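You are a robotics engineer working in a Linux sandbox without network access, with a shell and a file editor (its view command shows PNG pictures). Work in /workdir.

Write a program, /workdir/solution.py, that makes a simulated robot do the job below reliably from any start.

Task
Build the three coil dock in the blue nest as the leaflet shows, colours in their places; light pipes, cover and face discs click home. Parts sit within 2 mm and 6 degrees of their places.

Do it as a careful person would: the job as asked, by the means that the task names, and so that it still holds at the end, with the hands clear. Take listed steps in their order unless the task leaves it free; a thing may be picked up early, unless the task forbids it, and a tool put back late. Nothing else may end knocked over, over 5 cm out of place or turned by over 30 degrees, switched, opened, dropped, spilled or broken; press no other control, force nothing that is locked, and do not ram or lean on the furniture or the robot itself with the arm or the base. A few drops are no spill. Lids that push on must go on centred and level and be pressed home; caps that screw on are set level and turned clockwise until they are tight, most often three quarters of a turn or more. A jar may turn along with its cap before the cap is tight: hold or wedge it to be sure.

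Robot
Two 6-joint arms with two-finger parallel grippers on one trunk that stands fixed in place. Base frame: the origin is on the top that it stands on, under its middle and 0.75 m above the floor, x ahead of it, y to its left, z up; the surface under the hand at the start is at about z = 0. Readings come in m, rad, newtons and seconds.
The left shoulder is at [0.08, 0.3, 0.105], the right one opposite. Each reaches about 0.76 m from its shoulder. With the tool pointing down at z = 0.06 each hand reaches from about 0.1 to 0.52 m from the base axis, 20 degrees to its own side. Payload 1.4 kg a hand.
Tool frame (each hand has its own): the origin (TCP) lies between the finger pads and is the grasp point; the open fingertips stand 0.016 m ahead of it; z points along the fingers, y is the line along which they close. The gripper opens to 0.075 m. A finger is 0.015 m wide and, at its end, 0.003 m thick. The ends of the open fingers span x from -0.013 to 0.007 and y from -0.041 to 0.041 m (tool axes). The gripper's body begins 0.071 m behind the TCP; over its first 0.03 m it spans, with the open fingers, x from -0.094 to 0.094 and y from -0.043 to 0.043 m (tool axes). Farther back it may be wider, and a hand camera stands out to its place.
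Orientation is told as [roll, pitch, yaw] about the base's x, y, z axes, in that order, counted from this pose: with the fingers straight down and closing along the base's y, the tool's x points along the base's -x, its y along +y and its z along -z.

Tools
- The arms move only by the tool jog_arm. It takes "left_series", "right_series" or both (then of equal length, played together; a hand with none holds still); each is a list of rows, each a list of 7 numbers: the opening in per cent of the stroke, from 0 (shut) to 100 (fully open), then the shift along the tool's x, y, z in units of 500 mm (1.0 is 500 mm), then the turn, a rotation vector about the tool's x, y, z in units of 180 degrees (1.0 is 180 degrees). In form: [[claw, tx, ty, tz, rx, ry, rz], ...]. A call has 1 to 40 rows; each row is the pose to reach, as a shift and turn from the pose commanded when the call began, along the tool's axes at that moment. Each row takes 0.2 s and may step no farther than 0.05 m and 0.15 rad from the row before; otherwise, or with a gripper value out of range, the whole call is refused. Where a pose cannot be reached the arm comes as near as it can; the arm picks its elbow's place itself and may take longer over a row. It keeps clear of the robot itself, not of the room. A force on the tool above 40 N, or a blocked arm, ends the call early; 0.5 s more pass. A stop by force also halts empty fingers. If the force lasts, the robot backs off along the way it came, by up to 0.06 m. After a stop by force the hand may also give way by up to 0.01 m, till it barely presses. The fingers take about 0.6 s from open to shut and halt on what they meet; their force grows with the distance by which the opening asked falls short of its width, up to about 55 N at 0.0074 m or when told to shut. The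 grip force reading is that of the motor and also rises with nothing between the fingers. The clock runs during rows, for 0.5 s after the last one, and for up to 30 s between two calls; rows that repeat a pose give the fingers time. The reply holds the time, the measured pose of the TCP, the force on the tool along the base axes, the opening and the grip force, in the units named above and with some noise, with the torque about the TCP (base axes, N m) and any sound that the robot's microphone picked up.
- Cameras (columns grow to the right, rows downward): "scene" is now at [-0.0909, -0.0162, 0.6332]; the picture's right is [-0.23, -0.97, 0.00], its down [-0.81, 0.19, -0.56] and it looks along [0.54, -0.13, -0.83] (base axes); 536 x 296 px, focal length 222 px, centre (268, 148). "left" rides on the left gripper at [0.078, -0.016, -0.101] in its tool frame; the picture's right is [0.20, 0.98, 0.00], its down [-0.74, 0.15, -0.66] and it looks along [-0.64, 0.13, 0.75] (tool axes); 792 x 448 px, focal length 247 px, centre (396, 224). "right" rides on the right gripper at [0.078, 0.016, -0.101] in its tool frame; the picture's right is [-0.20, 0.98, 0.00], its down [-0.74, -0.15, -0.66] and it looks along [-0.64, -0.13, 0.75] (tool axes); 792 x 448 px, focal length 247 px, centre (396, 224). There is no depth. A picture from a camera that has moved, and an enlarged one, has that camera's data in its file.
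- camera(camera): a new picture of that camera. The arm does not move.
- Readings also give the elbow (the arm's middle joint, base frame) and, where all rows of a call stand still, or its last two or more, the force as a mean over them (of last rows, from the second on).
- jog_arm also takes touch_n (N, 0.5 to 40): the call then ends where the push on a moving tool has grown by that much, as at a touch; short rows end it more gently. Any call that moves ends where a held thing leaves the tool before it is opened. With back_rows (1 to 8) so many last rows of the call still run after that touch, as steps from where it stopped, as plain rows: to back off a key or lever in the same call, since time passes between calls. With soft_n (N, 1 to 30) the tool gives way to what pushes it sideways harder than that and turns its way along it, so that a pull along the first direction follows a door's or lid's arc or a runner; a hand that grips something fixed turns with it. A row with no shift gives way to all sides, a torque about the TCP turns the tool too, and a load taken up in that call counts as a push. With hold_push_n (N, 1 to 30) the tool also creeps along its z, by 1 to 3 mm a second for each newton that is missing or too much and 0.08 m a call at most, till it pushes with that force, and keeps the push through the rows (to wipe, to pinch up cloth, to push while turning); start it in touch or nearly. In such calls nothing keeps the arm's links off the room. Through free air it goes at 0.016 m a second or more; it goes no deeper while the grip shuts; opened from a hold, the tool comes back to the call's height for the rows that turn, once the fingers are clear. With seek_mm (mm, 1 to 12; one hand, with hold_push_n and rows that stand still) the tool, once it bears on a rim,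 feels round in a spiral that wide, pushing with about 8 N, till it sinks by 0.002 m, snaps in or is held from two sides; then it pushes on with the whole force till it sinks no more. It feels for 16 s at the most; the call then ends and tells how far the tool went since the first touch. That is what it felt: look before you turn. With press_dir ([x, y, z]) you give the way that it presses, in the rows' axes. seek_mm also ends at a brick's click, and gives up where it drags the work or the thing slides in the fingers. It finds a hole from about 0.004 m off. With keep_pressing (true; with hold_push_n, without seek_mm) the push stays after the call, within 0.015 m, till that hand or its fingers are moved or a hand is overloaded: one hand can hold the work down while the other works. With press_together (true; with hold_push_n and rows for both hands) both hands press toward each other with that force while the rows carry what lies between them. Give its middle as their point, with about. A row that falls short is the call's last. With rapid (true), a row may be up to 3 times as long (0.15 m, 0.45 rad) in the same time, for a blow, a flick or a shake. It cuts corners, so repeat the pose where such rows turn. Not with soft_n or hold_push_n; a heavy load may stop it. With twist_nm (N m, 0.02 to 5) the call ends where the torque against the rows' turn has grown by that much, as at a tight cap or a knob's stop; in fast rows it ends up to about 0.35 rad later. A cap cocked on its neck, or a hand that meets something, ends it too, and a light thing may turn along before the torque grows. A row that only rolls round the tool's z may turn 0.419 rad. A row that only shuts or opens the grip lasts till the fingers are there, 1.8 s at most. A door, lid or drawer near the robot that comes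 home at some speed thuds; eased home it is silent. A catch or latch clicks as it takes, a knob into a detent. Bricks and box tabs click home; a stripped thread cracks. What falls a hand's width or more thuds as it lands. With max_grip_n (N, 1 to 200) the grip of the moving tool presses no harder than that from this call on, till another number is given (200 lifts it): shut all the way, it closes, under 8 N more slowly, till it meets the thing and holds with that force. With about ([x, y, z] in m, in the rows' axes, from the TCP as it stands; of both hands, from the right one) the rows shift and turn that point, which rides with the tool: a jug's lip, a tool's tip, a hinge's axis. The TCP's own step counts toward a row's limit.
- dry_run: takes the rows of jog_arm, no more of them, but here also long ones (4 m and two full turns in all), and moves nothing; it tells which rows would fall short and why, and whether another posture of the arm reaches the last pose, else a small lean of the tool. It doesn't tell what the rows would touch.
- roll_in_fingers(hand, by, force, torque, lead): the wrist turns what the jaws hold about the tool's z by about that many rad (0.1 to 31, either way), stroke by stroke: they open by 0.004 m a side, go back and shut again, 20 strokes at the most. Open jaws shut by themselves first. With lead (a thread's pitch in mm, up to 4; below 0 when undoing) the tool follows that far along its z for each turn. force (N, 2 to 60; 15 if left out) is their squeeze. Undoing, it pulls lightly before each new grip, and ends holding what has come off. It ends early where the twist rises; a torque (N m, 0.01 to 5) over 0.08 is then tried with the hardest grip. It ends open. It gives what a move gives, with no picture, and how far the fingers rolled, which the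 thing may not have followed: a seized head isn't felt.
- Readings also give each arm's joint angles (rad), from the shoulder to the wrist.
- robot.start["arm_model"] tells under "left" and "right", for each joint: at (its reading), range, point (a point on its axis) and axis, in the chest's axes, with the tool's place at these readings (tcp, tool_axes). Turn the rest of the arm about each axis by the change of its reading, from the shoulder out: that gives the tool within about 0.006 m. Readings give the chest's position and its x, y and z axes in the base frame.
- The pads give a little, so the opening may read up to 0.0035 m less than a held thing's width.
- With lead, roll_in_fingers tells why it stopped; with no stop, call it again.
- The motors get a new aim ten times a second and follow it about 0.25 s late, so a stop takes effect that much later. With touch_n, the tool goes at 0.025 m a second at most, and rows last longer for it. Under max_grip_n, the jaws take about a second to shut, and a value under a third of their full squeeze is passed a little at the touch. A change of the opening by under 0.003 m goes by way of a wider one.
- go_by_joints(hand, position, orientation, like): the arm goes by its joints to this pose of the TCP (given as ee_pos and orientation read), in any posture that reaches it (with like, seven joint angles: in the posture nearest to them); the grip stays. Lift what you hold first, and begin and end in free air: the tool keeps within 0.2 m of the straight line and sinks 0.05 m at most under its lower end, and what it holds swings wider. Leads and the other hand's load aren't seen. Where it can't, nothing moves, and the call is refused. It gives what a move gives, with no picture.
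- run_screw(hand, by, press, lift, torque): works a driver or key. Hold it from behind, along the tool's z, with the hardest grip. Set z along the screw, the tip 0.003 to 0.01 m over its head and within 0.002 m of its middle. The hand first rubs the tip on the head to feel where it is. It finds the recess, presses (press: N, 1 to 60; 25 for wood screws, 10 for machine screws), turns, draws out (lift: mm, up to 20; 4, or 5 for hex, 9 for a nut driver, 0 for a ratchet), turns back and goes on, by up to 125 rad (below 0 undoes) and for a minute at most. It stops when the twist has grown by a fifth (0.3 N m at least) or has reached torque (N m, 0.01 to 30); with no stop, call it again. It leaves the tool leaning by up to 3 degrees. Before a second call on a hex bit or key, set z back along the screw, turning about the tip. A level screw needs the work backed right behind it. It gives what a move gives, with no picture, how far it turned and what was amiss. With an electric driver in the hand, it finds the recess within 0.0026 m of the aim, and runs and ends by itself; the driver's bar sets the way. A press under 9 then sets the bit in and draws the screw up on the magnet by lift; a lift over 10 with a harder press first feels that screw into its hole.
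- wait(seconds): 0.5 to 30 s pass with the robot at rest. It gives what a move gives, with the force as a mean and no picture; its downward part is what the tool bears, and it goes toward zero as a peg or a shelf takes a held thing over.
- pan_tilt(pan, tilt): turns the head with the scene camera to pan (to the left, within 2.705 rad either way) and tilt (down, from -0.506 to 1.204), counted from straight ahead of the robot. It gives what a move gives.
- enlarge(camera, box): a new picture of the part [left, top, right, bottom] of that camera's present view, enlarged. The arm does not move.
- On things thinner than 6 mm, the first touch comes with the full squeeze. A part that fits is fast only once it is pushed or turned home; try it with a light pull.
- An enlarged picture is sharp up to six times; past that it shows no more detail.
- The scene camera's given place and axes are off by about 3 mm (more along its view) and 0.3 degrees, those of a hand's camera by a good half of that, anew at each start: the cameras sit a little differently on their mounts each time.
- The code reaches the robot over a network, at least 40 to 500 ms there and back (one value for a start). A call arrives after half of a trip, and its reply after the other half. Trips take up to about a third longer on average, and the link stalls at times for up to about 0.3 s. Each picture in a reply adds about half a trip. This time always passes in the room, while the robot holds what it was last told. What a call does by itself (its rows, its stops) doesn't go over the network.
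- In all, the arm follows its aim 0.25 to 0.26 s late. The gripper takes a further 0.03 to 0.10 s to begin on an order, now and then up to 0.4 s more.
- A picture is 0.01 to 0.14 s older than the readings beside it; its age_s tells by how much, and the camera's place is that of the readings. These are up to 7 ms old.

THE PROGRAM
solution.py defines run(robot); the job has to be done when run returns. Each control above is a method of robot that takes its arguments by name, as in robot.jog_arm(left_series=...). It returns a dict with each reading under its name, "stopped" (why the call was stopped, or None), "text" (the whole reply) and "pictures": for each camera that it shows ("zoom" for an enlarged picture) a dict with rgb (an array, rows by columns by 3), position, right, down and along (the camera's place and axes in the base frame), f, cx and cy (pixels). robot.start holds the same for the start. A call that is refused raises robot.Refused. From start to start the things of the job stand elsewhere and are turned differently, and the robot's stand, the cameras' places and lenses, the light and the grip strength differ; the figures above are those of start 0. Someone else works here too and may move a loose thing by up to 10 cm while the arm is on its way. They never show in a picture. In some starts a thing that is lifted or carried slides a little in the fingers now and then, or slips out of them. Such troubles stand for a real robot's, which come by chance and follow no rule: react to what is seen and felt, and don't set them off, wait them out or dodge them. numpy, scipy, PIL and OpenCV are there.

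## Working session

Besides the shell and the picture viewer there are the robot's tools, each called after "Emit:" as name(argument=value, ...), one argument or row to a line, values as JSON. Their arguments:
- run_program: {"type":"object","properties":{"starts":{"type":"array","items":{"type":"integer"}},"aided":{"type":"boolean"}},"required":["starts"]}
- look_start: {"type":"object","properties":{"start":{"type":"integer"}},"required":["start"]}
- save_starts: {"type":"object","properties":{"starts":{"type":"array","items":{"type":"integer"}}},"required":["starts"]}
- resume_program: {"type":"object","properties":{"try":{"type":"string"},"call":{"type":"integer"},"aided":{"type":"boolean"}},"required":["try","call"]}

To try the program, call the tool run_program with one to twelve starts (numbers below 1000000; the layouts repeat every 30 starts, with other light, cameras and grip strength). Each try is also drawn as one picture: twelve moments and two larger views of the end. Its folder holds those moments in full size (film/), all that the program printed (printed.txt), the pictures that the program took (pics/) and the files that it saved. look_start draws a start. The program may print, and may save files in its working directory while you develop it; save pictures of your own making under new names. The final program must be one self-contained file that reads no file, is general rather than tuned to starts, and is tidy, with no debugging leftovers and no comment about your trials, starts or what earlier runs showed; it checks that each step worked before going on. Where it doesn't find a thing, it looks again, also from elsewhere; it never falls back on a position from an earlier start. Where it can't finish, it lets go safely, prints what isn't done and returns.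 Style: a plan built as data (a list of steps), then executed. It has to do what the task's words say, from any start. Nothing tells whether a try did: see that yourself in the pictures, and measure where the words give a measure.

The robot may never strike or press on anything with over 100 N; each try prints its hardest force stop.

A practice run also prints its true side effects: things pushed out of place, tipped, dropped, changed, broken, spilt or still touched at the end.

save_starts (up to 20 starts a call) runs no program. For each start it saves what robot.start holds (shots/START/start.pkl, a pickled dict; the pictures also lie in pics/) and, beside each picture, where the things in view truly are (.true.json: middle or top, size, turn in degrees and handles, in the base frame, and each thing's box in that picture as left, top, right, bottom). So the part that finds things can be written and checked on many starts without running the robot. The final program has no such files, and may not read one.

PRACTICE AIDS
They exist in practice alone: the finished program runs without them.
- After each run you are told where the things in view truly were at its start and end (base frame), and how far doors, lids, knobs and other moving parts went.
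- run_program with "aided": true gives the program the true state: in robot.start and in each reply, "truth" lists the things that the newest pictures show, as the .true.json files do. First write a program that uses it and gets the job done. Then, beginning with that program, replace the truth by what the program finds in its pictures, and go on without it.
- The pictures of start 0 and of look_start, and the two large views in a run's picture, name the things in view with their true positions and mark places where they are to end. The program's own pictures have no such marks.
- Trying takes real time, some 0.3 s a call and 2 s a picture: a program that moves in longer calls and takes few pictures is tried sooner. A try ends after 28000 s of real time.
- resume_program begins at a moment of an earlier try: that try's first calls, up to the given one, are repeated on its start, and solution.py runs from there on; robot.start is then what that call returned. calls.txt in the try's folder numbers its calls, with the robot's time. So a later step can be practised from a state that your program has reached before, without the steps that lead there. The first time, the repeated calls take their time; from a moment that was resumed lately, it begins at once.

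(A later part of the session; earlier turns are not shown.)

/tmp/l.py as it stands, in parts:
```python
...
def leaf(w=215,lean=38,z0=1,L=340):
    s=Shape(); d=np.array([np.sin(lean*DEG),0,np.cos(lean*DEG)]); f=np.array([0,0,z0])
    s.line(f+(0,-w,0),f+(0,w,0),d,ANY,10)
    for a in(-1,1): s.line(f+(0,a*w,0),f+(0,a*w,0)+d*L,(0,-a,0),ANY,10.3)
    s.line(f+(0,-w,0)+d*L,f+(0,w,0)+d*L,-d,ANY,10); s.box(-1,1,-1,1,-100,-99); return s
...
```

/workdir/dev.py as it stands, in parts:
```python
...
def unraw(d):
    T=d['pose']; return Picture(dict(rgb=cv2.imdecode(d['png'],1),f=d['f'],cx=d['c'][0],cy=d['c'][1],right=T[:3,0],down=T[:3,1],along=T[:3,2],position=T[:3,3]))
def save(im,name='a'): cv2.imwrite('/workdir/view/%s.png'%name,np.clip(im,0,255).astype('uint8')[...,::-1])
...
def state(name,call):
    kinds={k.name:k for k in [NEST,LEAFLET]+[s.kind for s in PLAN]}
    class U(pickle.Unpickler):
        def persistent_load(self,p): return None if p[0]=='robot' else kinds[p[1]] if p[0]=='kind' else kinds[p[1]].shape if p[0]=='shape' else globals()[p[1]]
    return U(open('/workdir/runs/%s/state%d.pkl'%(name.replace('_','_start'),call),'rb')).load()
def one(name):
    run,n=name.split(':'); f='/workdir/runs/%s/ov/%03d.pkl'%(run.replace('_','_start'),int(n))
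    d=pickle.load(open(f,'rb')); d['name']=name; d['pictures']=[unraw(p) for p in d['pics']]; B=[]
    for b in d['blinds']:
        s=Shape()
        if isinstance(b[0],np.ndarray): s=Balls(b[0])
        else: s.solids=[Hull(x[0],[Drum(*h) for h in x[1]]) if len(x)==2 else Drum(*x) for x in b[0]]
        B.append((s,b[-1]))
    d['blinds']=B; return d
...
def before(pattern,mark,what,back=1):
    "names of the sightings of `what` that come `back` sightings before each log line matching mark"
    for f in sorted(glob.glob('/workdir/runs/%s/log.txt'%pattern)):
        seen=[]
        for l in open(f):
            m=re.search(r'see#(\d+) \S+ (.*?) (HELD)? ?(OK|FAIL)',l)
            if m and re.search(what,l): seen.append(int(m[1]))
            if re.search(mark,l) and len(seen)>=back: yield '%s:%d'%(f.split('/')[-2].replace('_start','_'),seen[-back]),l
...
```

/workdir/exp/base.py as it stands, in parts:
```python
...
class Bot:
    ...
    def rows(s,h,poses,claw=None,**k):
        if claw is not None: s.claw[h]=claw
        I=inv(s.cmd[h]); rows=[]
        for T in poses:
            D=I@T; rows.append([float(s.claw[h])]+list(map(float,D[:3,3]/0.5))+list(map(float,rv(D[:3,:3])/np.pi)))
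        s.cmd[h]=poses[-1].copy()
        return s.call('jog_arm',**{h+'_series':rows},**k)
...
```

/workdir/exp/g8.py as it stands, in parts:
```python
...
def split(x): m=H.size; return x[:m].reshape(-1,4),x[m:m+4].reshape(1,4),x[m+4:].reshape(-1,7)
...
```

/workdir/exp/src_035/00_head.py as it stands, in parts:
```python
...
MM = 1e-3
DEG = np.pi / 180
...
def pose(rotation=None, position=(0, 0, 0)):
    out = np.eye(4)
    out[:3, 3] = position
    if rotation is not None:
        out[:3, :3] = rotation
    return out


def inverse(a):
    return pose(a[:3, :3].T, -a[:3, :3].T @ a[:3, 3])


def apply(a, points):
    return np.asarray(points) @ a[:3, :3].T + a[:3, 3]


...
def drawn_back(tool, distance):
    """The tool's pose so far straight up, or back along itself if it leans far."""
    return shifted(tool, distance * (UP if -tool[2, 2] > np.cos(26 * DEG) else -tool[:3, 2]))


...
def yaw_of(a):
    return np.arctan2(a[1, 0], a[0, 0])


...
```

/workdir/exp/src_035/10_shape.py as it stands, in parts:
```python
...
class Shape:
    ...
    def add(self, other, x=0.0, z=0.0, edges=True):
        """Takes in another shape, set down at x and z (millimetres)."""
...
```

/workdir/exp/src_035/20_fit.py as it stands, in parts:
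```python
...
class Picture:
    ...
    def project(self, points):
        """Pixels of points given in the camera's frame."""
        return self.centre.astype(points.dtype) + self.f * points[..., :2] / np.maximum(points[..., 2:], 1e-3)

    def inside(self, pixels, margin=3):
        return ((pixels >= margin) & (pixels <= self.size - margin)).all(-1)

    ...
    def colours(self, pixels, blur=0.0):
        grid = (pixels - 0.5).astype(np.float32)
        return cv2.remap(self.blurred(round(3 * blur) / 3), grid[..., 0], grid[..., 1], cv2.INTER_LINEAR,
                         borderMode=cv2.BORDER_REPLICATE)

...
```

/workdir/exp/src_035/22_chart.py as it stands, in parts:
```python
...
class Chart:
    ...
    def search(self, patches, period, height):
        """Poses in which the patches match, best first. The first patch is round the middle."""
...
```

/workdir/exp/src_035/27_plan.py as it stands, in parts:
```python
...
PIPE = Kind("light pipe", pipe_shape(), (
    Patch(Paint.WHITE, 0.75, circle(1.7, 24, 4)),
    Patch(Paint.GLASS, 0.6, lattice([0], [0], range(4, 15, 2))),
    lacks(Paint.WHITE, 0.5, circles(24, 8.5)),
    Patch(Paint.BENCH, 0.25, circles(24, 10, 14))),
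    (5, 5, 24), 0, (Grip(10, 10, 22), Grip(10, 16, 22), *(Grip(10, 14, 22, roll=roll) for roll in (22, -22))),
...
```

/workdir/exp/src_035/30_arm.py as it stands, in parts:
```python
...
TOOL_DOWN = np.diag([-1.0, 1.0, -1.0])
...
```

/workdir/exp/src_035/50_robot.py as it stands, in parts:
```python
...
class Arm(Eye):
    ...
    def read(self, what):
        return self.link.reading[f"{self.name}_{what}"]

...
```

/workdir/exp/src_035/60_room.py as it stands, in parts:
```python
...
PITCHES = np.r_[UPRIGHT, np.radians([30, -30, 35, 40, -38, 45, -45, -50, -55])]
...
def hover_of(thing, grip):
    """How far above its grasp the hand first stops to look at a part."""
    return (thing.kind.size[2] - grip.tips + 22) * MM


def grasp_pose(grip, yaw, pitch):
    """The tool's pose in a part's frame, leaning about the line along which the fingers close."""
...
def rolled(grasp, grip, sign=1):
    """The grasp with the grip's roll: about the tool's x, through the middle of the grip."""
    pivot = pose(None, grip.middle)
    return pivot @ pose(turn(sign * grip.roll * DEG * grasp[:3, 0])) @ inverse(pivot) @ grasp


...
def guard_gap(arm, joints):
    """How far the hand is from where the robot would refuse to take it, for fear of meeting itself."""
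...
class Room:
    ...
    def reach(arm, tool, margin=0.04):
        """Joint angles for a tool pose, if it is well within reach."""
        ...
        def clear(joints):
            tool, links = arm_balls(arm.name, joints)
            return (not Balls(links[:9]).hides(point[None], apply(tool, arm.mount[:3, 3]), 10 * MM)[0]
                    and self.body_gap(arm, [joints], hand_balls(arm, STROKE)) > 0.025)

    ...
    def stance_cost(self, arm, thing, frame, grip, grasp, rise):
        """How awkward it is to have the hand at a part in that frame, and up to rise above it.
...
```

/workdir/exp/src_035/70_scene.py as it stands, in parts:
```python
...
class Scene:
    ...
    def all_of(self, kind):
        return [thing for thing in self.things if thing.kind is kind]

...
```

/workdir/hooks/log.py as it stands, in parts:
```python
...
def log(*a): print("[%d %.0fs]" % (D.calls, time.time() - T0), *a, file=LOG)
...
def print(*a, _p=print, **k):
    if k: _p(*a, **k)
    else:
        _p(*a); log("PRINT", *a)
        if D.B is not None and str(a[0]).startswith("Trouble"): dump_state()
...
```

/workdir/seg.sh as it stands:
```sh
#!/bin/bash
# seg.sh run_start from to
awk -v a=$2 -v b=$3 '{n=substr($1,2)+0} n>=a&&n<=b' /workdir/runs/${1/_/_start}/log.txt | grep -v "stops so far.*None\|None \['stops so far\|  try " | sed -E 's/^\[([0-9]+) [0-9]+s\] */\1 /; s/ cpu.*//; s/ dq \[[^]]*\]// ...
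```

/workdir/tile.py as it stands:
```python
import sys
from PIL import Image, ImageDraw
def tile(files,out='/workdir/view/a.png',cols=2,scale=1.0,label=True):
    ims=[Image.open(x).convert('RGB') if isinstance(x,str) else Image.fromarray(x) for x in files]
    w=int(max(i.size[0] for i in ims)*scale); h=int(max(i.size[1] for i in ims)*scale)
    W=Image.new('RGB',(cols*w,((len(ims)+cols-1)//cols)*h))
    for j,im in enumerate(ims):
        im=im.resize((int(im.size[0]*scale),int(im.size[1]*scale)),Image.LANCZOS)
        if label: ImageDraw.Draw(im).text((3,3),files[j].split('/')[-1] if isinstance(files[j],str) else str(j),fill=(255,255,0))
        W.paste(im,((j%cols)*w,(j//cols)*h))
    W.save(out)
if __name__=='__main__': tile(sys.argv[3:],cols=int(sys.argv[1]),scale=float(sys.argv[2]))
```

```bash
cd /workdir; ./seg.sh 035_188 36 76 170; echo; ./seg.sh 035_192 596 650 150
```

```text
37 SCAN 2 scene 12
37 see#19 scene nest OK 0.92 n=377 r(-0.1 -0.1 -0.1) t(3.8 4.7 -5.0)
37 see#20 scene ferrite OK 0.97 n=66 r(0.8 0.7 0.0) t(4.7 -5.0 -2.5)
37 see#21 scene heat sink OK 0.95 n=156 r(0.0 0.0 -13.9) t(0.1 -0.1 -0.7)
37 see#22 scene fan OK 0.97 n=83 r(-0.1 -0.0 -1.8) t(0.3 2.1 -0.8)
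37 SURVEYED missing []
37 things [('leaflet', 0.53, 0.0), ('nest', 0.3, -0.07), ('cover', 0.43, 0.24), ('floor', 0.24, 0.21), ('board', 0.33, 0.25), ('ferrite', 0.24, -0.31), ('ferrite', 0.24, 
37 TAKE floor [0.236, 0.206, 0.007] tilt 1 to [0.297, -0.07, 0.01] left grip 0 cost 0.3 pitch -0 yaw 7 -> -165
39 move left n=49 at [272.6 -34.1 142.5] err [-0.3 -0.9 1.1] F [-0. 2. -1.] w 75.1
40 see#23 left nest OK 0.90 n=273 r(-0.6 -2.4 -0.8) t(16.4 -3.7 0.6)
41 move left n=35 at [233.3 207.6 76.6] err [ 0.1 0.6 -0.8] F [ 0. -0. 1.] w 38.0
42 see#24 left floor OK 0.87 n=489 r(0.2 1.0 -0.7) t(3.2 7.8 5.3)
44 move left n=5 at [226.9 212. 67.2] err [-0. 1.2 0.5] F [ 1. -1. 1.] w 18.0
45 see#25 left floor OK 0.86 n=489 r(-0.1 -0.0 -0.1) t(-0.0 0.5 1.0)
46 move left n=7 at [225.7 210.4 46.1] err [-0.8 -0.5 -0.1] F [-0. 0. 1.] w 18.0
47 see#26 left floor OK 0.87 n=473 r(0.1 -0.3 0.1) t(0.3 0.6 0.5)
48 grip left 0.0 -> 6.8 N 43.5
49 move left n=12 at [225.8 210. 83.6] err [-0.2 0.2 -0.3] F [ 1. 0. -2.] w 6.8
50 see#27 left floor HELD OK 0.89 n=430 r(0.2 -0.4 0.2) t(0.0 0.2 0.8)
52 move left n=51 at [298.7 -65.6 56. ] err [-1.5 0.4 -3. ] F [ 0. -2. 0.] w 6.8
53 see#28 left nest OK 0.90 n=143 r(-0.0 -0.6 -0.0) t(3.4 -0.5 1.3)
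53 see#29 left floor HELD OK 0.86 n=429 r(0.1 0.2 -0.0) t(-0.1 0.3 0.4)
54 move left n=4 at [299.1 -65.8 47.7] err [-0.8 -0.1 -1.2] F [ 1. -2. -0.] w 6.8
55 see#30 left nest OK 0.91 n=218 r(-0.1 -0.2 0.0) t(0.8 -0.2 0.0)
55 see#31 left floor HELD OK 0.86 n=429 r(0.0 0.1 0.0) t(-0.1 0.1 0.2)
56 move left n=2 at [299.6 -65.6 47.2] err [-0.3 0.1 -0.7] F [ 0. -1. -0.] w 6.8
57 see#32 left nest OK 0.91 n=232 r(-0.0 0.1 0.1) t(-0.2 0.2 -0.4)
57 see#33 left floor HELD OK 0.86 n=429 r(0.0 0.1 0.0) t(-0.1 0.1 0.2)
58 move left n=6 at [300.1 -65.4 42.5] err [0.3 0.4 1.7] F [-2. -0. 4.] w 6.8
59 move left n=2 push 3 at [300.2 -65.2 41.2] err [0.3 0.6 0.3] F [-2. 2. 5.] w 6.8
60 see#34 left nest OK 0.89 n=276 r(-0.2 0.1 0.1) t(-0.5 -0.1 -1.7)
60 see#35 left floor HELD OK 0.85 n=420 r(0.0 -0.1 0.1) t(0.1 -0.0 -0.1)
60 INSERT floor True clicks 0/0 r(0.4 -0.2 0.4) t(0.1 0.3 1.6)
61 grip left 15.8 -> 16.1 N 0.1
62 move left n=10 at [299.4 -65.8 74. ] err [ 0.4 -1. 1.2] F [-0. -0. 0.] w 16.1
63 see#36 left nest OK 0.87 n=236 r(-0.0 -0.2 -0.1) t(1.0 -0.3 1.3)
64 see#37 left floor OK 0.81 0.85 n=489 r(0.9 -0.4 0.6) t(0.3 0.7 2.3)
64 CHECK floor r(0.9 -0.4 0.6) t(0.3 0.7 2.2)
64 PRINT Trouble: the floor does not sit right.
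66 move left n=10 at [300.1 -66. 103.7] err [ 0.3 -0.7 0.9] F [-1. 3. -1.] w 16.1
68 move left n=66 at [293.6 257.2 535.4] err [-0.3 0.6 0.2] F [-0. -0. 0.] w 16.1
69 move right n=38 at [262.7 -96.7 142.8] err [-0.6 -0.6 -2.1] F [-0. -1. -1.] w 75.0
70 see#38 right nest OK 0.88 n=257 r(-0.4 1.7 -0.1) t(-6.5 0.6 0.2)
71 move right n=4 at [263.4 -96.1 156.7] err [0.1 0. 1.6] F [-1. -1. -2.] w 75.0
72 see#39 right nest OK 0.87 n=233 r(0.0 0.1 -0.1) t(0.6 0.9 0.0)
73 see#40 right floor OK 0.86 0.90 n=465 r(2.7 -0.4 0.5) t(0.3 1.5 2.5)
73 CHECK floor r(2.7 -0.4 0.5) t(0.3 1.4 2.5)
73 TAKE floor [0.298, -0.065, 0.012] tilt 3 to [0.297, -0.065, 0.01] right grip 0 cost 0.1 pitch -0 yaw 46 -> 46
74 move right n=11 at [296.1 -68. 82.9] err [1.3 0.8 0.1] F [-1. -1. 0.] w 37.9
75 see#41 right floor OK 0.90 n=436 r(-0.2 -0.1 0.0) t(0.6 -0.2 -1.2)

596 move left n=2 at [299.8 228. 69.5] err [ 0.2 -0.1 0.1] F [ 1. -0. 0.] w 50.8
597 see#315 left nest OK 0.83 n=527 r(0.0 0.0 0.0) t(-0.1 0.1 0.1)
597 see#316 left grey face disc HELD OK 0.81 0.71 n=114 r(-0.1 0.1 -0.0) t(-0.0 -0.0 -0.0)
598 move left n=7 at [299.1 228. 61.5] err [-0.5 -0. 0.1] F [ 1. -0. 2.] w 50.8
599 move left n=2 push 3 at [299.6 227.9 60.8] err [ 0.1 -0.2 0.4] F [-1. -0. 4.] w 50.8
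600 move left n=2 push 5 at [299.2 227.9 60.6] err [-0.3 -0.2 0.2] F [ 0. -1. 6.] w 50.8
601 !! jog_arm None ['heard: snap']
601 move left n=2 push 7 at [299.1 227.3 60.3] err [-0.5 -0.7 -0.1] F [ 2. -0. 9.] w 50.8
601 INSERT grey face disc True clicks 6/6 r(0.1 0.0 -0.0) t(-0.8 0.3 -0.1)
602 !! jog_arm None ['heard: pop']
602 grip left 60.0 -> 60.1 N 0.0
603 move left n=8 at [302.4 227.9 84.5] err [ 0.7 -0.1 0.6] F [ 0. 0. -1.] w 59.8
604 see#317 left nest OK 0.84 n=634 r(0.1 0.1 0.0) t(-0.3 -0.1 0.3)
605 see#318 left grey face disc OK 0.74 0.77 n=110 r(-1.9 4.6 -0.0) t(-0.4 0.3 0.8)
605 CHECK grey face disc r(-1.9 4.5 0.1) t(-0.4 0.3 0.8)
605 PRESS grey face disc 2 0
606 move left n=21 at [296.2 226.2 82.3] err [-1. 0.2 -0.4] F [ 1. -0. 1.] w 0.0
607 see#319 left nest OK 0.84 n=930 r(-0.1 0.1 -0.0) t(-0.1 -0.9 0.1)
608 move left n=5 at [296.4 226.6 71.2] err [-0.8 0.5 -0.5] F [-0. -0. 1.] w 0.0
609 !! jog_arm None ['heard: snap']
609 move left n=4 push 3 at [296.9 226.5 67. ] err [-0.3 0.4 -0.7] F [-1. -1. 5.] w 0.0
610 move left n=8 at [297.8 226.6 92.9] err [1. 0.1 0.9] F [-0. 0. -1.] w 0.0
610 TAKE pink face disc [0.555, -0.224, 0.0] tilt 0 to [0.299, 0.151, 0.04] right grip 0 cost 3.1 pitch 22 yaw 15 -> 89
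611 move left n=33 at [293. 257.1 536.2] err [-1. 0.4 1. ] F [ 0. -1. -1.] w 0.0
613 move right n=48 at [ 547.2 -225.1 42.8] err [-4.2 0.3 -7.4] F [0. 1. 1.] w 74.7
614 see#320 right pink face disc OK 0.86 n=127 r(-0.6 0.8 -0.3) t(-2.0 -3.5 -2.7)
615 move right n=5 at [ 546.7 -228.9 25.8] err [-4.3 -3.1 -7.4] F [-0. 0. -0.] w 62.2
616 see#321 right pink face disc OK 0.86 n=120 r(-0.3 0.2 -0.0) t(-0.2 -0.3 -0.8)
617 move right n=3 at [ 545.5 -227.2 16.5] err [-5.6 -1.4 -5.3] F [-4. -0. 3.] w 62.1
618 see#322 right pink face disc OK 0.83 n=118 r(-0.1 0.2 0.1) t(-0.2 1.0 -0.9)
619 move right n=3 at [ 549.3 -225.8 18.3] err [-1.9 0. -3.6] F [-2. -0. -0.] w 62.2
620 move right n=2 at [ 548.9 -227.5 18.4] err [-2.2 -1.8 -3.5] F [ 0. -0. 0.] w 62.2
621 move right n=2 at [ 549.3 -225.2 26.7] err [-1.8 0.5 4.8] F [3. 2. 0.] w 62.2
621 PRINT Trouble: the fingers do not get down beside the pink face disc.
623 move right n=10 at [ 548.9 -225.3 60.7] err [-0.4 -0. 4. ] F [-1. -1. -1.] w 62.2
623 TAKE pink face disc [0.555, -0.225, -0.0] tilt 0 to [0.299, 0.151, 0.04] right grip 0 cost 3.2 pitch 22 yaw -30 -> 89
624 move right n=17 at [ 547.7 -222.2 46.4] err [-3.9 0.6 -3.8] F [ 2. -0. 0.] w 74.5
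625 see#323 right pink face disc OK 0.87 n=127 r(-0.4 0.4 -0.1) t(-1.6 -2.4 -0.1)
626 move right n=5 at [ 547.7 -224. 32.4] err [-3.4 -0.9 -0.8] F [-0. 0. 0.] w 62.0
627 see#324 right pink face disc OK 0.89 n=122 r(-0.1 0.2 -0.0) t(-0.5 -0.7 -1.6)
628 move right n=5 at [ 547.9 -224.1 18.2] err [-3.2 -1. -3.7] F [-2. 0. -0.] w 62.0
629 see#325 right pink face disc OK 0.89 n=118 r(-0.2 0.1 -0.1) t(-0.1 -0.7 -0.4)
630 move right n=2 at [ 550.3 -223.1 20.6] err [-0.8 -0. -1.3] F [-3. -1. 0.] w 62.0
631 grip right 0.0 -> 51.2 N 17.5
632 move right n=9 at [ 550.1 -223. 49.5] err [-0.5 -0.4 -0.1] F [-1. 1. -0.] w 51.2
633 see#326 right pink face disc HELD OK 0.88 n=104 r(-0.3 0.3 0.0) t(-0.5 0.0 0.1)
634 move right n=38 at [293.8 146.3 78.2] err [-4.7 -0.3 -3.4] F [2. 3. 0.] w 51.2
635 see#327 right nest OK 0.79 n=402 r(0.8 0.7 -0.4) t(-4.6 2.9 6.5)
635 see#328 right pink face disc HELD OK 0.83 0.83 n=104 r(0.2 -0.2 0.0) t(0.1 0.1 -0.0)
636 move right n=4 at [295.9 146.5 70.1] err [-2.4 -0.2 -1.5] F [2. 4. 1.] w 51.2
637 see#329 right nest OK 0.77 n=394 r(0.1 -0.1 -0.0) t(-0.6 -0.1 0.4)
637 see#330 right pink face disc HELD OK 0.85 n=105 r(-0.0 -0.1 -0.0) t(0.2 -0.1 -0.2)
638 move right n=2 at [298.3 147.8 72.8] err [-0.1 1.2 2.1] F [-2. -2. -0.] w 51.2
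639 see#331 right nest OK 0.80 n=415 r(0.1 -0.2 -0.1) t(-0.5 0.3 -1.1)
639 see#332 right pink face disc HELD OK 0.85 n=105 r(-0.0 -0.0 -0.0) t(0.1 -0.1 -0.1)
640 move right n=3 at [297. 149.2 72.6] err [-1.4 2.6 1.9] F [-2. -4. -0.] w 51.2
641 see#333 right nest OK 0.77 n=417 r(0.1 -0.1 0.1) t(-0.5 -0.8 0.0)
641 see#334 right pink face disc HELD OK 0.85 n=105 r(-0.0 -0.0 -0.0) t(0.1 -0.1 -0.0)
642 move right n=3 at [296.9 147.6 71. ] err [-1.4 1.1 0.2] F [-0. -1. 0.] w 51.2
643 see#335 right nest OK 0.79 n=405 r(0.1 -0.1 -0.0) t(-0.4 -0.0 0.1)
643 see#336 right pink face disc HELD OK 0.86 n=105 r(-0.0 -0.0 -0.0) t(0.0 -0.0 -0.0)
644 move right n=2 at [297.5 146.9 70.6] err [-0.8 0.4 -0.1] F [2. 2. 0.] w 51.2
645 see#337 right nest OK 0.77 n=391 r(0.1 0.0 -0.0) t(-0.1 0.2 1.0)
645 see#338 right pink face disc HELD OK 0.86 n=105 r(-0.0 -0.0 -0.0) t(0.1 -0.1 -0.1)
646 move right n=2 at [297. 146.8 70.2] err [-1.3 0.3 -0.6] F [0. 2. 0.] w 51.2
647 move right n=7 at [296.4 145.9 66. ] err [-1.9 -0.6 3.2] F [1. 2. 6.] w 51.2
648 move right n=4 push 3 at [297.5 147.1 61.7] err [-0.8 0.5 -0.1] F [-0. -0. 5.] w 51.2
649 move right n=2 push 5 at [297.2 147.1 61.1] err [-1.1 0.6 -0.7] F [ 2. 1. 10.] w 51.2
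650 move right n=2 push 7 at [296.6 147.5 60.6] err [-1.7 0.9 -1.2] F [-1. -2. 9.] w 51.2
```

```bash
cd /workdir; python - <<'E'
import glob,re,collections
C=collections.Counter(); n=0
for f in sorted(glob.glob('runs/0[23]*_start*/log.txt')):
    L=open(f).read().split('\n'); last=None; n+=1; out=[]
    for i,l in enumerate(L):
        if ' TAKE ' in l: last=re.search(r'TAKE (.*?) \[',l).group(1)
        if 'PRINT Trouble' in l and 'left the tool' in l:
            mv=[x for x in L[max(0,i-12):i] if ' move ' in x]
            at=re.search(r'at \[(.*?)\]',mv[-1]).group(1) if mv else ''
            nxt=next((x for x in L[i:] if ' TAKE ' in x),'')
            out.append((l.split()[0][1:],last,re.sub(r'.*TAKE ','',nxt)[:50])); C[last]+=1
    if out: print(f.split('/')[1],out, 'OK' if any('All parts' in l for l in L) else 'FAIL')
print(n,C)
E
```

```text
020_start91 [('85', 'board', 'fan [0.391, -0.298, 0.0] tilt 0 to [0.4, 0.04, 0.0')] FAIL
020_start96 [('533', 'black face disc', 'black face disc [0.331, -0.24, -0.004] tilt 1 to [')] FAIL
023_start105 [('86', 'board', 'board [0.305, 0.227, 0.023] tilt 0 to [0.305, 0.22')] FAIL
025_start105 [('504', 'black face disc', 'black face disc [0.406, 0.149, -0.003] tilt 5 to [')] FAIL
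026_start1003 [('51', 'floor', 'floor [0.263, 0.107, 0.015] tilt 1 to [0.301, -0.0'), ('703', 'ferrite', 'ferrite [0.258, -0.26, 0.011] tilt 15 to [0.297, -')] FAIL
026_start117 [('412', 'yellow coil', 'yellow coil [0.359, -0.265, 0.003] tilt 8 to [0.30'), ('546', 'grey face disc', 'grey face disc [0.308, -0.419, -0.001] tilt 1 to [')] FAIL
026_start120 [('67', 'board', 'board [0.35, 0.135, 0.012] tilt 9 to [0.299, -0.01'), ('87', 'board', 'board [0.347, 0.136, 0.012] tilt 11 to [0.299, -0.'), ('584', 'pink face disc', 'pink face disc [0.176, -0.197, 0.001] tilt 1 to [0')] FAIL
026_start122 [('456', 'cover', 'cover [0.499, 0.49, 0.0] tilt 1 to [0.295, 0.08, 0')] FAIL
026_start140 [('438', 'cover', '')] FAIL
027_start158 [('293', 'ferrite', 'ferrite [0.23, -0.379, 0.013] tilt 1 to [0.291, 0.')] FAIL
027_start161 [('71', 'board', 'board [0.319, 0.261, 0.014] tilt 1 to [0.298, -0.0'), ('537', 'cover', 'cover [0.563, 0.315, -0.001] tilt 0 to [0.44, -0.1')] OK
027_start162 [('579', 'black face disc', 'black face disc [0.417, 0.184, -0.004] tilt 4 to [')] OK
028_start165 [('478', 'cover', 'cover [0.442, 0.362, -0.003] tilt 0 to [0.305, 0.2')] OK
030_start182 [('532', 'cover', 'cover [0.495, 0.493, 0.002] tilt 1 to [0.295, 0.07')] OK
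030_start199 [('297', 'ferrite', 'ferrite [0.244, -0.072, 0.012] tilt 1 to [0.293, 0'), ('562', 'pink face disc', 'pink face disc [0.299, -0.265, 0.0] tilt 1 to [0.2')] OK
030_start201 [('453', 'red coil', 'red coil [0.321, -0.105, 0.013] tilt 12 to [0.3, -')] OK
035_start181 [('527', 'black face disc', 'black face disc [0.401, 0.04, -0.002] tilt 5 to [0')] OK
035_start190 [('410', 'ferrite', 'ferrite [0.249, -0.376, 0.006] tilt 20 to [0.297, ')] OK
035_start192 [('206', 'heat sink', 'heat sink [0.096, 0.058, 0.006] tilt 0 to [0.301, '), ('364', 'ferrite', 'ferrite [0.254, -0.107, 0.005] tilt 1 to [0.299, 0'), ('544', 'black face disc', 'grey face disc [0.582, -0.072, 0.0] tilt 0 to [0.4')] OK
85 Counter({'board': 5, 'black face disc': 5, 'ferrite': 5, 'cover': 5, 'pink face disc': 2, 'floor': 1, 'yellow coil': 1, 'grey face disc': 1, 'red coil': 1, 'heat sink': 1})
```

```bash
cd /workdir; cat /tmp/v1.py; grep -n "def leaflet_point" -A8 src/25_parts.py; sed -n 1,60p dev.py; for k in $(seq 0 29); do ls -d runs/0[23]*_start*/scan2.pkl | python -c "
import sys,re
L=[l.strip() for l in sys.stdin if int(re.search(r'start(\d+)',l).group(1))%30==$k]
print($k, L[-1].split('/')[1] if L else None, end='; ')"; done
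```

```text
exec(open('/workdir/dev.py').read())
run=sys.argv[1]; P=np.array(eval(sys.argv[2])); ims=[]
for n in range(1,int(sys.argv[3])+1):
    s=pickle.load(open('/workdir/runs/%s/scan%d.pkl'%(run.replace('_','_start'),n),'rb'))
    loc=apply(inverse(s['camera']),P)
    if loc[2]<0: continue
    for d in s['pics']:
        p=unraw(d); px=p.project(loc[None])[0]
        if p.inside(px[None],5)[0]:
            r=0.04*p.f/loc[2]; k=160/r
            M=np.array([[k,0,-(px[0]-r)*k],[0,k,-(px[1]-r)*k]])
            c=cv2.warpAffine(p.rgb.astype('uint8'),M,(320,320),flags=cv2.INTER_CUBIC)
            cv2.putText(c,'%d %s d=%.2f'%(n,s['eye'],np.linalg.norm(loc)),(5,20),0,.6,(255,255,0)); ims.append(c); break
grid(ims[:12],4)
9:def leaflet_point(across, up):
10-    return np.array([0.5 * up, across, 0.866 * up])
11-
12-
13-def leaflet_shape():
14-    s = Shape()
15-    corners = [leaflet_point(*corner) for corner in ((-213, 0), (213, 0), (213, 304), (-213, 304))]
16-    for k in range(4):
17-        s.line(corners[k - 1], corners[k], corners[k - 2] - corners[k - 1], BRIGHT, 10)
import glob,pickle,sys,time
for _f in sorted(glob.glob('/workdir/src/*.py')): exec(compile(open(_f).read(),_f,'exec'))
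sys.path.insert(0,'/workdir')
from tile import tile
np.set_printoptions(precision=3,suppress=True,linewidth=200)
def overlay(fitter,where,gamma=0.7,only=None):
    out=[]
    seen={id(p):r for p,r in fitter.seen(where)}
    for p in fitter.pictures:
        if only is not None and not only(p): continue
        im=(255*(p.rgb/255.)**gamma).astype('uint8').copy()
        if id(p) in seen:
            for u,v in p.project(apply(where,seen[id(p)][:,:3])):
                cv2.circle(im,(int((u-.5)*16),int((v-.5)*16)),14,(255,0,0),-1,cv2.LINE_AA,4)
        out.append(im)
    return out
def rectify(pics,where,x0,x1,y0,y1,z,ppm=5,gamma=0.7):
    X,Y=np.meshgrid(np.arange(x0,x1,1/ppm),np.arange(y1,y0,-1/ppm)); P=apply(where,np.stack([X,Y,X*0+z],-1)*MM)
    out=np.zeros(X.shape+(3,))
    for p in sorted(pics,key=lambda p:p.f):
        px=p.project(P); m=p.inside(px,1); out[m]=p.colours(px)[m]
    out=(255*(out/255)**gamma).astype('uint8')
    for x in range(int(np.ceil(x0/10))*10,int(x1),10):
        u=int((x-x0)*ppm); cv2.line(out,(u,0),(u,6),(255,255,0)); 
        if x%20==0: cv2.putText(out,str(x),(u-10,18),0,0.35,(255,255,0))
    for y in range(int(np.ceil(y0/10))*10,int(y1),10):
        v=int((y1-y)*ppm); cv2.line(out,(0,v),(6,v),(255,255,0)); cv2.putText(out,str(y),(8,v+4),0,0.35,(255,255,0))
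    return out
def shape_fit(make,params,views,free,reach=(1.0,0.6,0.4,0.3,0.2,0.2,0.2),sig=2.0):
    """views: list of [pictures, where, blinds]; joint fit of poses and shape params"""
    params=dict(params); p0=dict(params); n=len(free)
    for w in reach:
        A=np.eye(n)/sig**2; b=np.array([(p0[k]-params[k])/sig**2 for k in free]); keep=[]
        for v in views:
            pics,where,bl=v; sh=make(**params); F=Fitter(pics,sh,bl); eye=inverse(where)[:3,3]
            def allrows(s):
                s.hides=lambda pts,e,grow=0:np.zeros(len(pts),bool); s.edges=[e*np.r_[np.ones(12),0] for e in s.edges]; return s.samples(eye)
            base=allrows(make(**params)); D=[]
            for k in free:
                r=allrows(make(**{**params,k:params[k]+1e-6})); 
                if len(r)!=len(base): r=allrows(make(**{**params,k:params[k]-1e-6})); D.append((base[:,:3]-r[:,:3])/1e-6)
                else: D.append((r[:,:3]-base[:,:3])/1e-6)
            D=np.array(D); index={tuple(r):i for i,r in enumerate(base)}
            Hh=np.zeros((6+n,6+n)); g=np.zeros(6+n)
            for pic,rows,pull,miss,trust,sigma in F.matches(where,w*MM):
                i=[index[tuple(r)] for r in rows]
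                J=np.c_[pull,np.einsum('knj,nj->nk',D[:,i],pull[:,3:])]; wt=trust/(sigma+.5)**2
                Hh+=(J*wt[:,None]).T@J; g+=J.T@(wt*miss)
            Hp=Hh[:6,:6]+np.linalg.inv(spread_of(.03,.03,.005,.005)); K=np.linalg.solve(Hp,np.c_[Hh[:6,6:],g[:6]])
            A+=Hh[6:,6:]-Hh[6:,:6]@K[:,:n]; b+=g[6:]-Hh[6:,:6]@K[:,n]; keep.append(K)
        d=np.linalg.solve(A,b)
        for k,x in zip(free,d): params[k]+=x
        for v,K in zip(views,keep): v[1]=moved(v[1],K[:,n]-K[:,:n]@d)
    sd=np.sqrt(np.diag(np.linalg.inv(A)))
    print(' '.join('%s=%.2f(%.2f)'%(k,params[k],s) for k,s in zip(free,sd)))
    return params
def pics_of(s): return [Picture(s['full'])]+[Picture(z) for z in s['zoom']]
def unraw(d):
    T=d['pose']; return Picture(dict(rgb=cv2.imdecode(d['png'],1),f=d['f'],cx=d['c'][0],cy=d['c'][1],right=T[:3,0],down=T[:3,1],along=T[:3,2],position=T[:3,3]))
def save(im,name='a'): cv2.imwrite('/workdir/view/%s.png'%name,np.clip(im,0,255).astype('uint8')[...,::-1])
0 030_start180; 1 035_start181; 2 030_start182; 3 030_start183; 4 035_start184; 5 027_start155; 6 027_start156; 7 027_start157; 8 035_start188; 9 035_start219; 10 035_start190; 11 027_start161; 12 035_start192; 13 035_start223; 14 028_start164; 15 028_start165; 16 029_start166; 17 028_start167; 18 028_start168; 19 030_start199; 20 030_start200; 21 030_start201; 22 028_start172; 23 035_start233; 24 028_start174; 25 030_start205; 26 035_start206; 27 035_start207; 28 028_start178; 29 028_start179; 
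```

```bash
cd /workdir; cat > /tmp/l1.py <<'E'
exec(open('/workdir/dev.py').read())
import re
runs="030_start180 035_start181 030_start182 030_start183 035_start184 027_start155 027_start156 027_start157 035_start188 035_start219 035_start190 027_start161 035_start192 035_start223 028_start164 028_start165 028_start166 028_start167 028_start168 030_start199 030_start200 030_start201 028_start172 035_start233 028_start174 030_start205 035_start206 035_start207 028_start178 028_start179".split()
ims=[]
for k,r in enumerate(runs):
    L=open('/workdir/runs/%s/log.txt'%r).read()
    n=int(re.search(r'see#(\d+) scene leaflet +OK',L).group(1))
    d=pickle.load(open('/workdir/runs/%s/ov/%03d.pkl'%(r,n),'rb'))
    best=None
    s1=pickle.load(open('/workdir/runs/%s/scan1.pkl'%r,'rb'))
    W=d['camera']@d['pose']
    U,V=np.meshgrid(np.arange(213,-213,-1/1.5),np.arange(215,0,-1/1.5))
    P=apply(W,np.stack([0.5*V,U,0.866*V],-1)*MM); out=np.zeros(U.shape+(3,))
    for sn in (2,1):
        s=pickle.load(open('/workdir/runs/%s/scan%d.pkl'%(r,sn),'rb')); Q=apply(inverse(s['camera']),P)
        for dd in s['pics']:
            p=unraw(dd); px=p.project(Q); m=p.inside(px,1)&(Q[...,2]>0); out[m]=p.colours(px)[m]
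    out=out.astype('uint8'); cv2.putText(out,str(k),(5,20),0,.7,(255,0,0),2); ims.append(out)
pickle.dump(ims,open('/tmp/leaf.pkl','wb'))
save(np.vstack([np.hstack(ims[i:i+2]) for i in (0,2)]))
E
python /tmp/l1.py
```

```text
(no output)
```

View /workdir/view/a.png

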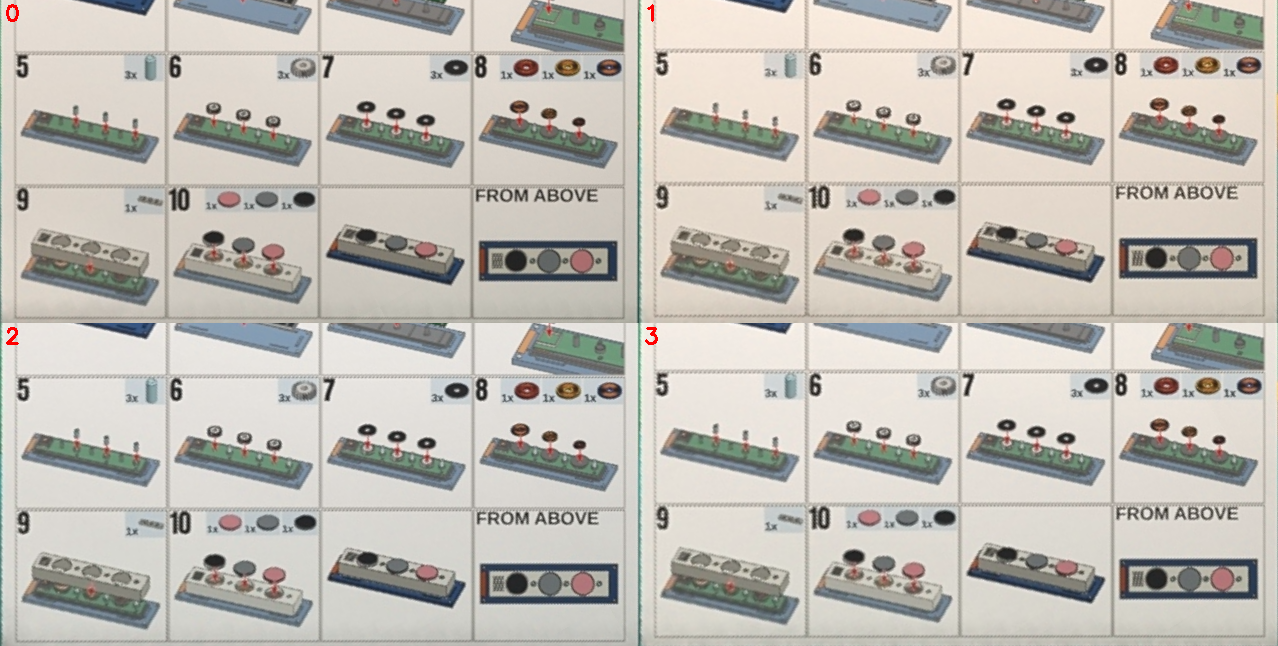

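```bash
cd /workdir; python - <<'E'
import pickle,cv2,numpy as np
ims=pickle.load(open('/tmp/leaf.pkl','rb')); c=[]
for k,im in enumerate(ims):
    a=np.vstack([im[85:170,470:630],im[228:292,470:630]]).copy(); a=cv2.resize(a,None,fx=1.3,fy=1.3,interpolation=cv2.INTER_CUBIC); cv2.putText(a,str(k),(170,20),0,.6,(255,0,0),2); c.append(a)
cv2.imwrite('view/a.png',np.vstack([np.hstack(c[i:i+6]) for i in range(0,30,6)])[...,::-1])
E
```

```text
(no output)
```

View /workdir/view/a.png

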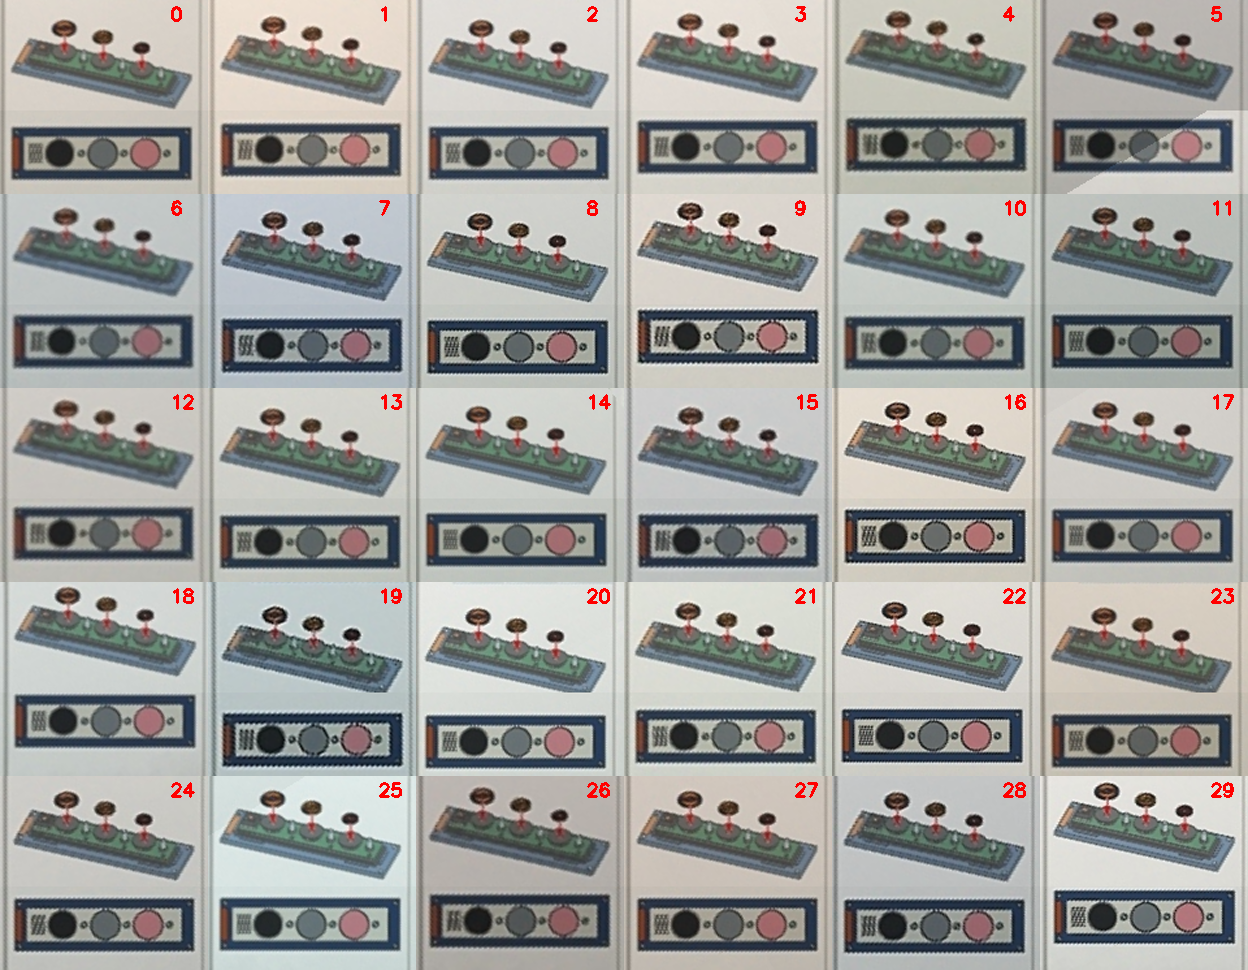

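```bash
cd /workdir; cat > /tmp/s1.py <<'E'
exec(open('/workdir/dev.py').read())
B=state('035_219',278); R=B.room; arm=B.arms[0]
th=min(B.all_of(PIPE),key=lambda t:abs(t.pose[0,3]-.124)); R.spurned.clear(); rows=[]
for gi,grip in enumerate(PIPE.grips):
  for pitch in PITCHES:
    for yaw in np.radians(range(0,360,15)):
        g=rolled(grasp_pose(grip,yaw,pitch),grip); c=R.stance_cost(arm,th,th.pose,grip,g,hover_of(th,grip))
        if c<np.inf:
            path=[R.reach(arm,drawn_back(th.pose@g,h),.01) for h in (0,.011,.034)]
            rows.append((c+3*gi+2.5*(pitch/.5)**2,gi,pitch/DEG,yaw_of(th.pose@g@pose(TOOL_DOWN))/DEG,c,*[guard_gap(arm,j)/MM for j in path]))
print(np.array(sorted(rows)).round(1)[:25])
E
python /tmp/s1.py
python - <<'E'
import ast,re,glob
src=''.join(open(f).read() for f in sorted(glob.glob('/workdir/src/*.py')))
t=ast.parse(src); names=set()
for n in ast.walk(t):
    if isinstance(n,(ast.FunctionDef,ast.ClassDef)): names.add(n.name)
    if isinstance(n,ast.Name) and isinstance(n.ctx,ast.Store): names.add(n.id)
    if isinstance(n,ast.Attribute) and isinstance(n.ctx,ast.Store): names.add(n.attr)
    if isinstance(n,ast.arg): names.add(n.arg)
    if isinstance(n,ast.alias): names.add(n.asname or n.name)
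print([n for n in names if len(re.findall(r'\b'+re.escape(n)+r'\b',src))<2])
print(max(len(l) for l in src.split('\n')))
E
python -m pyflakes --version; python -m pycodestyle --version
```

```text
[[  7.6   2.   -8.    0.    1.4   3.4   3.    0.3]
 [  7.7   2.  -15.  -14.9   1.    4.1   5.8   9.6]
 [  7.8   2.  -15.    0.1   1.1   2.5   7.8  15.8]
 [  8.    2.  -22.  -14.9   0.5  11.4  12.5  15.6]
 [  8.6   2.  -22.  -29.9   1.1   3.2   4.4   9.1]
 [  8.7   2.  -22.    0.1   1.3   1.4   6.6  16.9]
 [  9.7   2.  -30.  -14.9   0.9   8.7  13.3  22.4]
 [ 10.1   2.  -30.  -44.9   1.3   0.9   2.6   8.1]
 [ 10.1   2.  -30.    0.2   1.4   1.8   6.8  16.5]
 [ 10.1   2.  -30.  -29.9   1.4  10.2  11.4  15.1]
 [ 11.5   2.  -38.    0.2   1.1   3.5   8.2  17.2]]
['run']
118
python3.13: No module named pyflakes
python3.13: No module named pycodestyle
```

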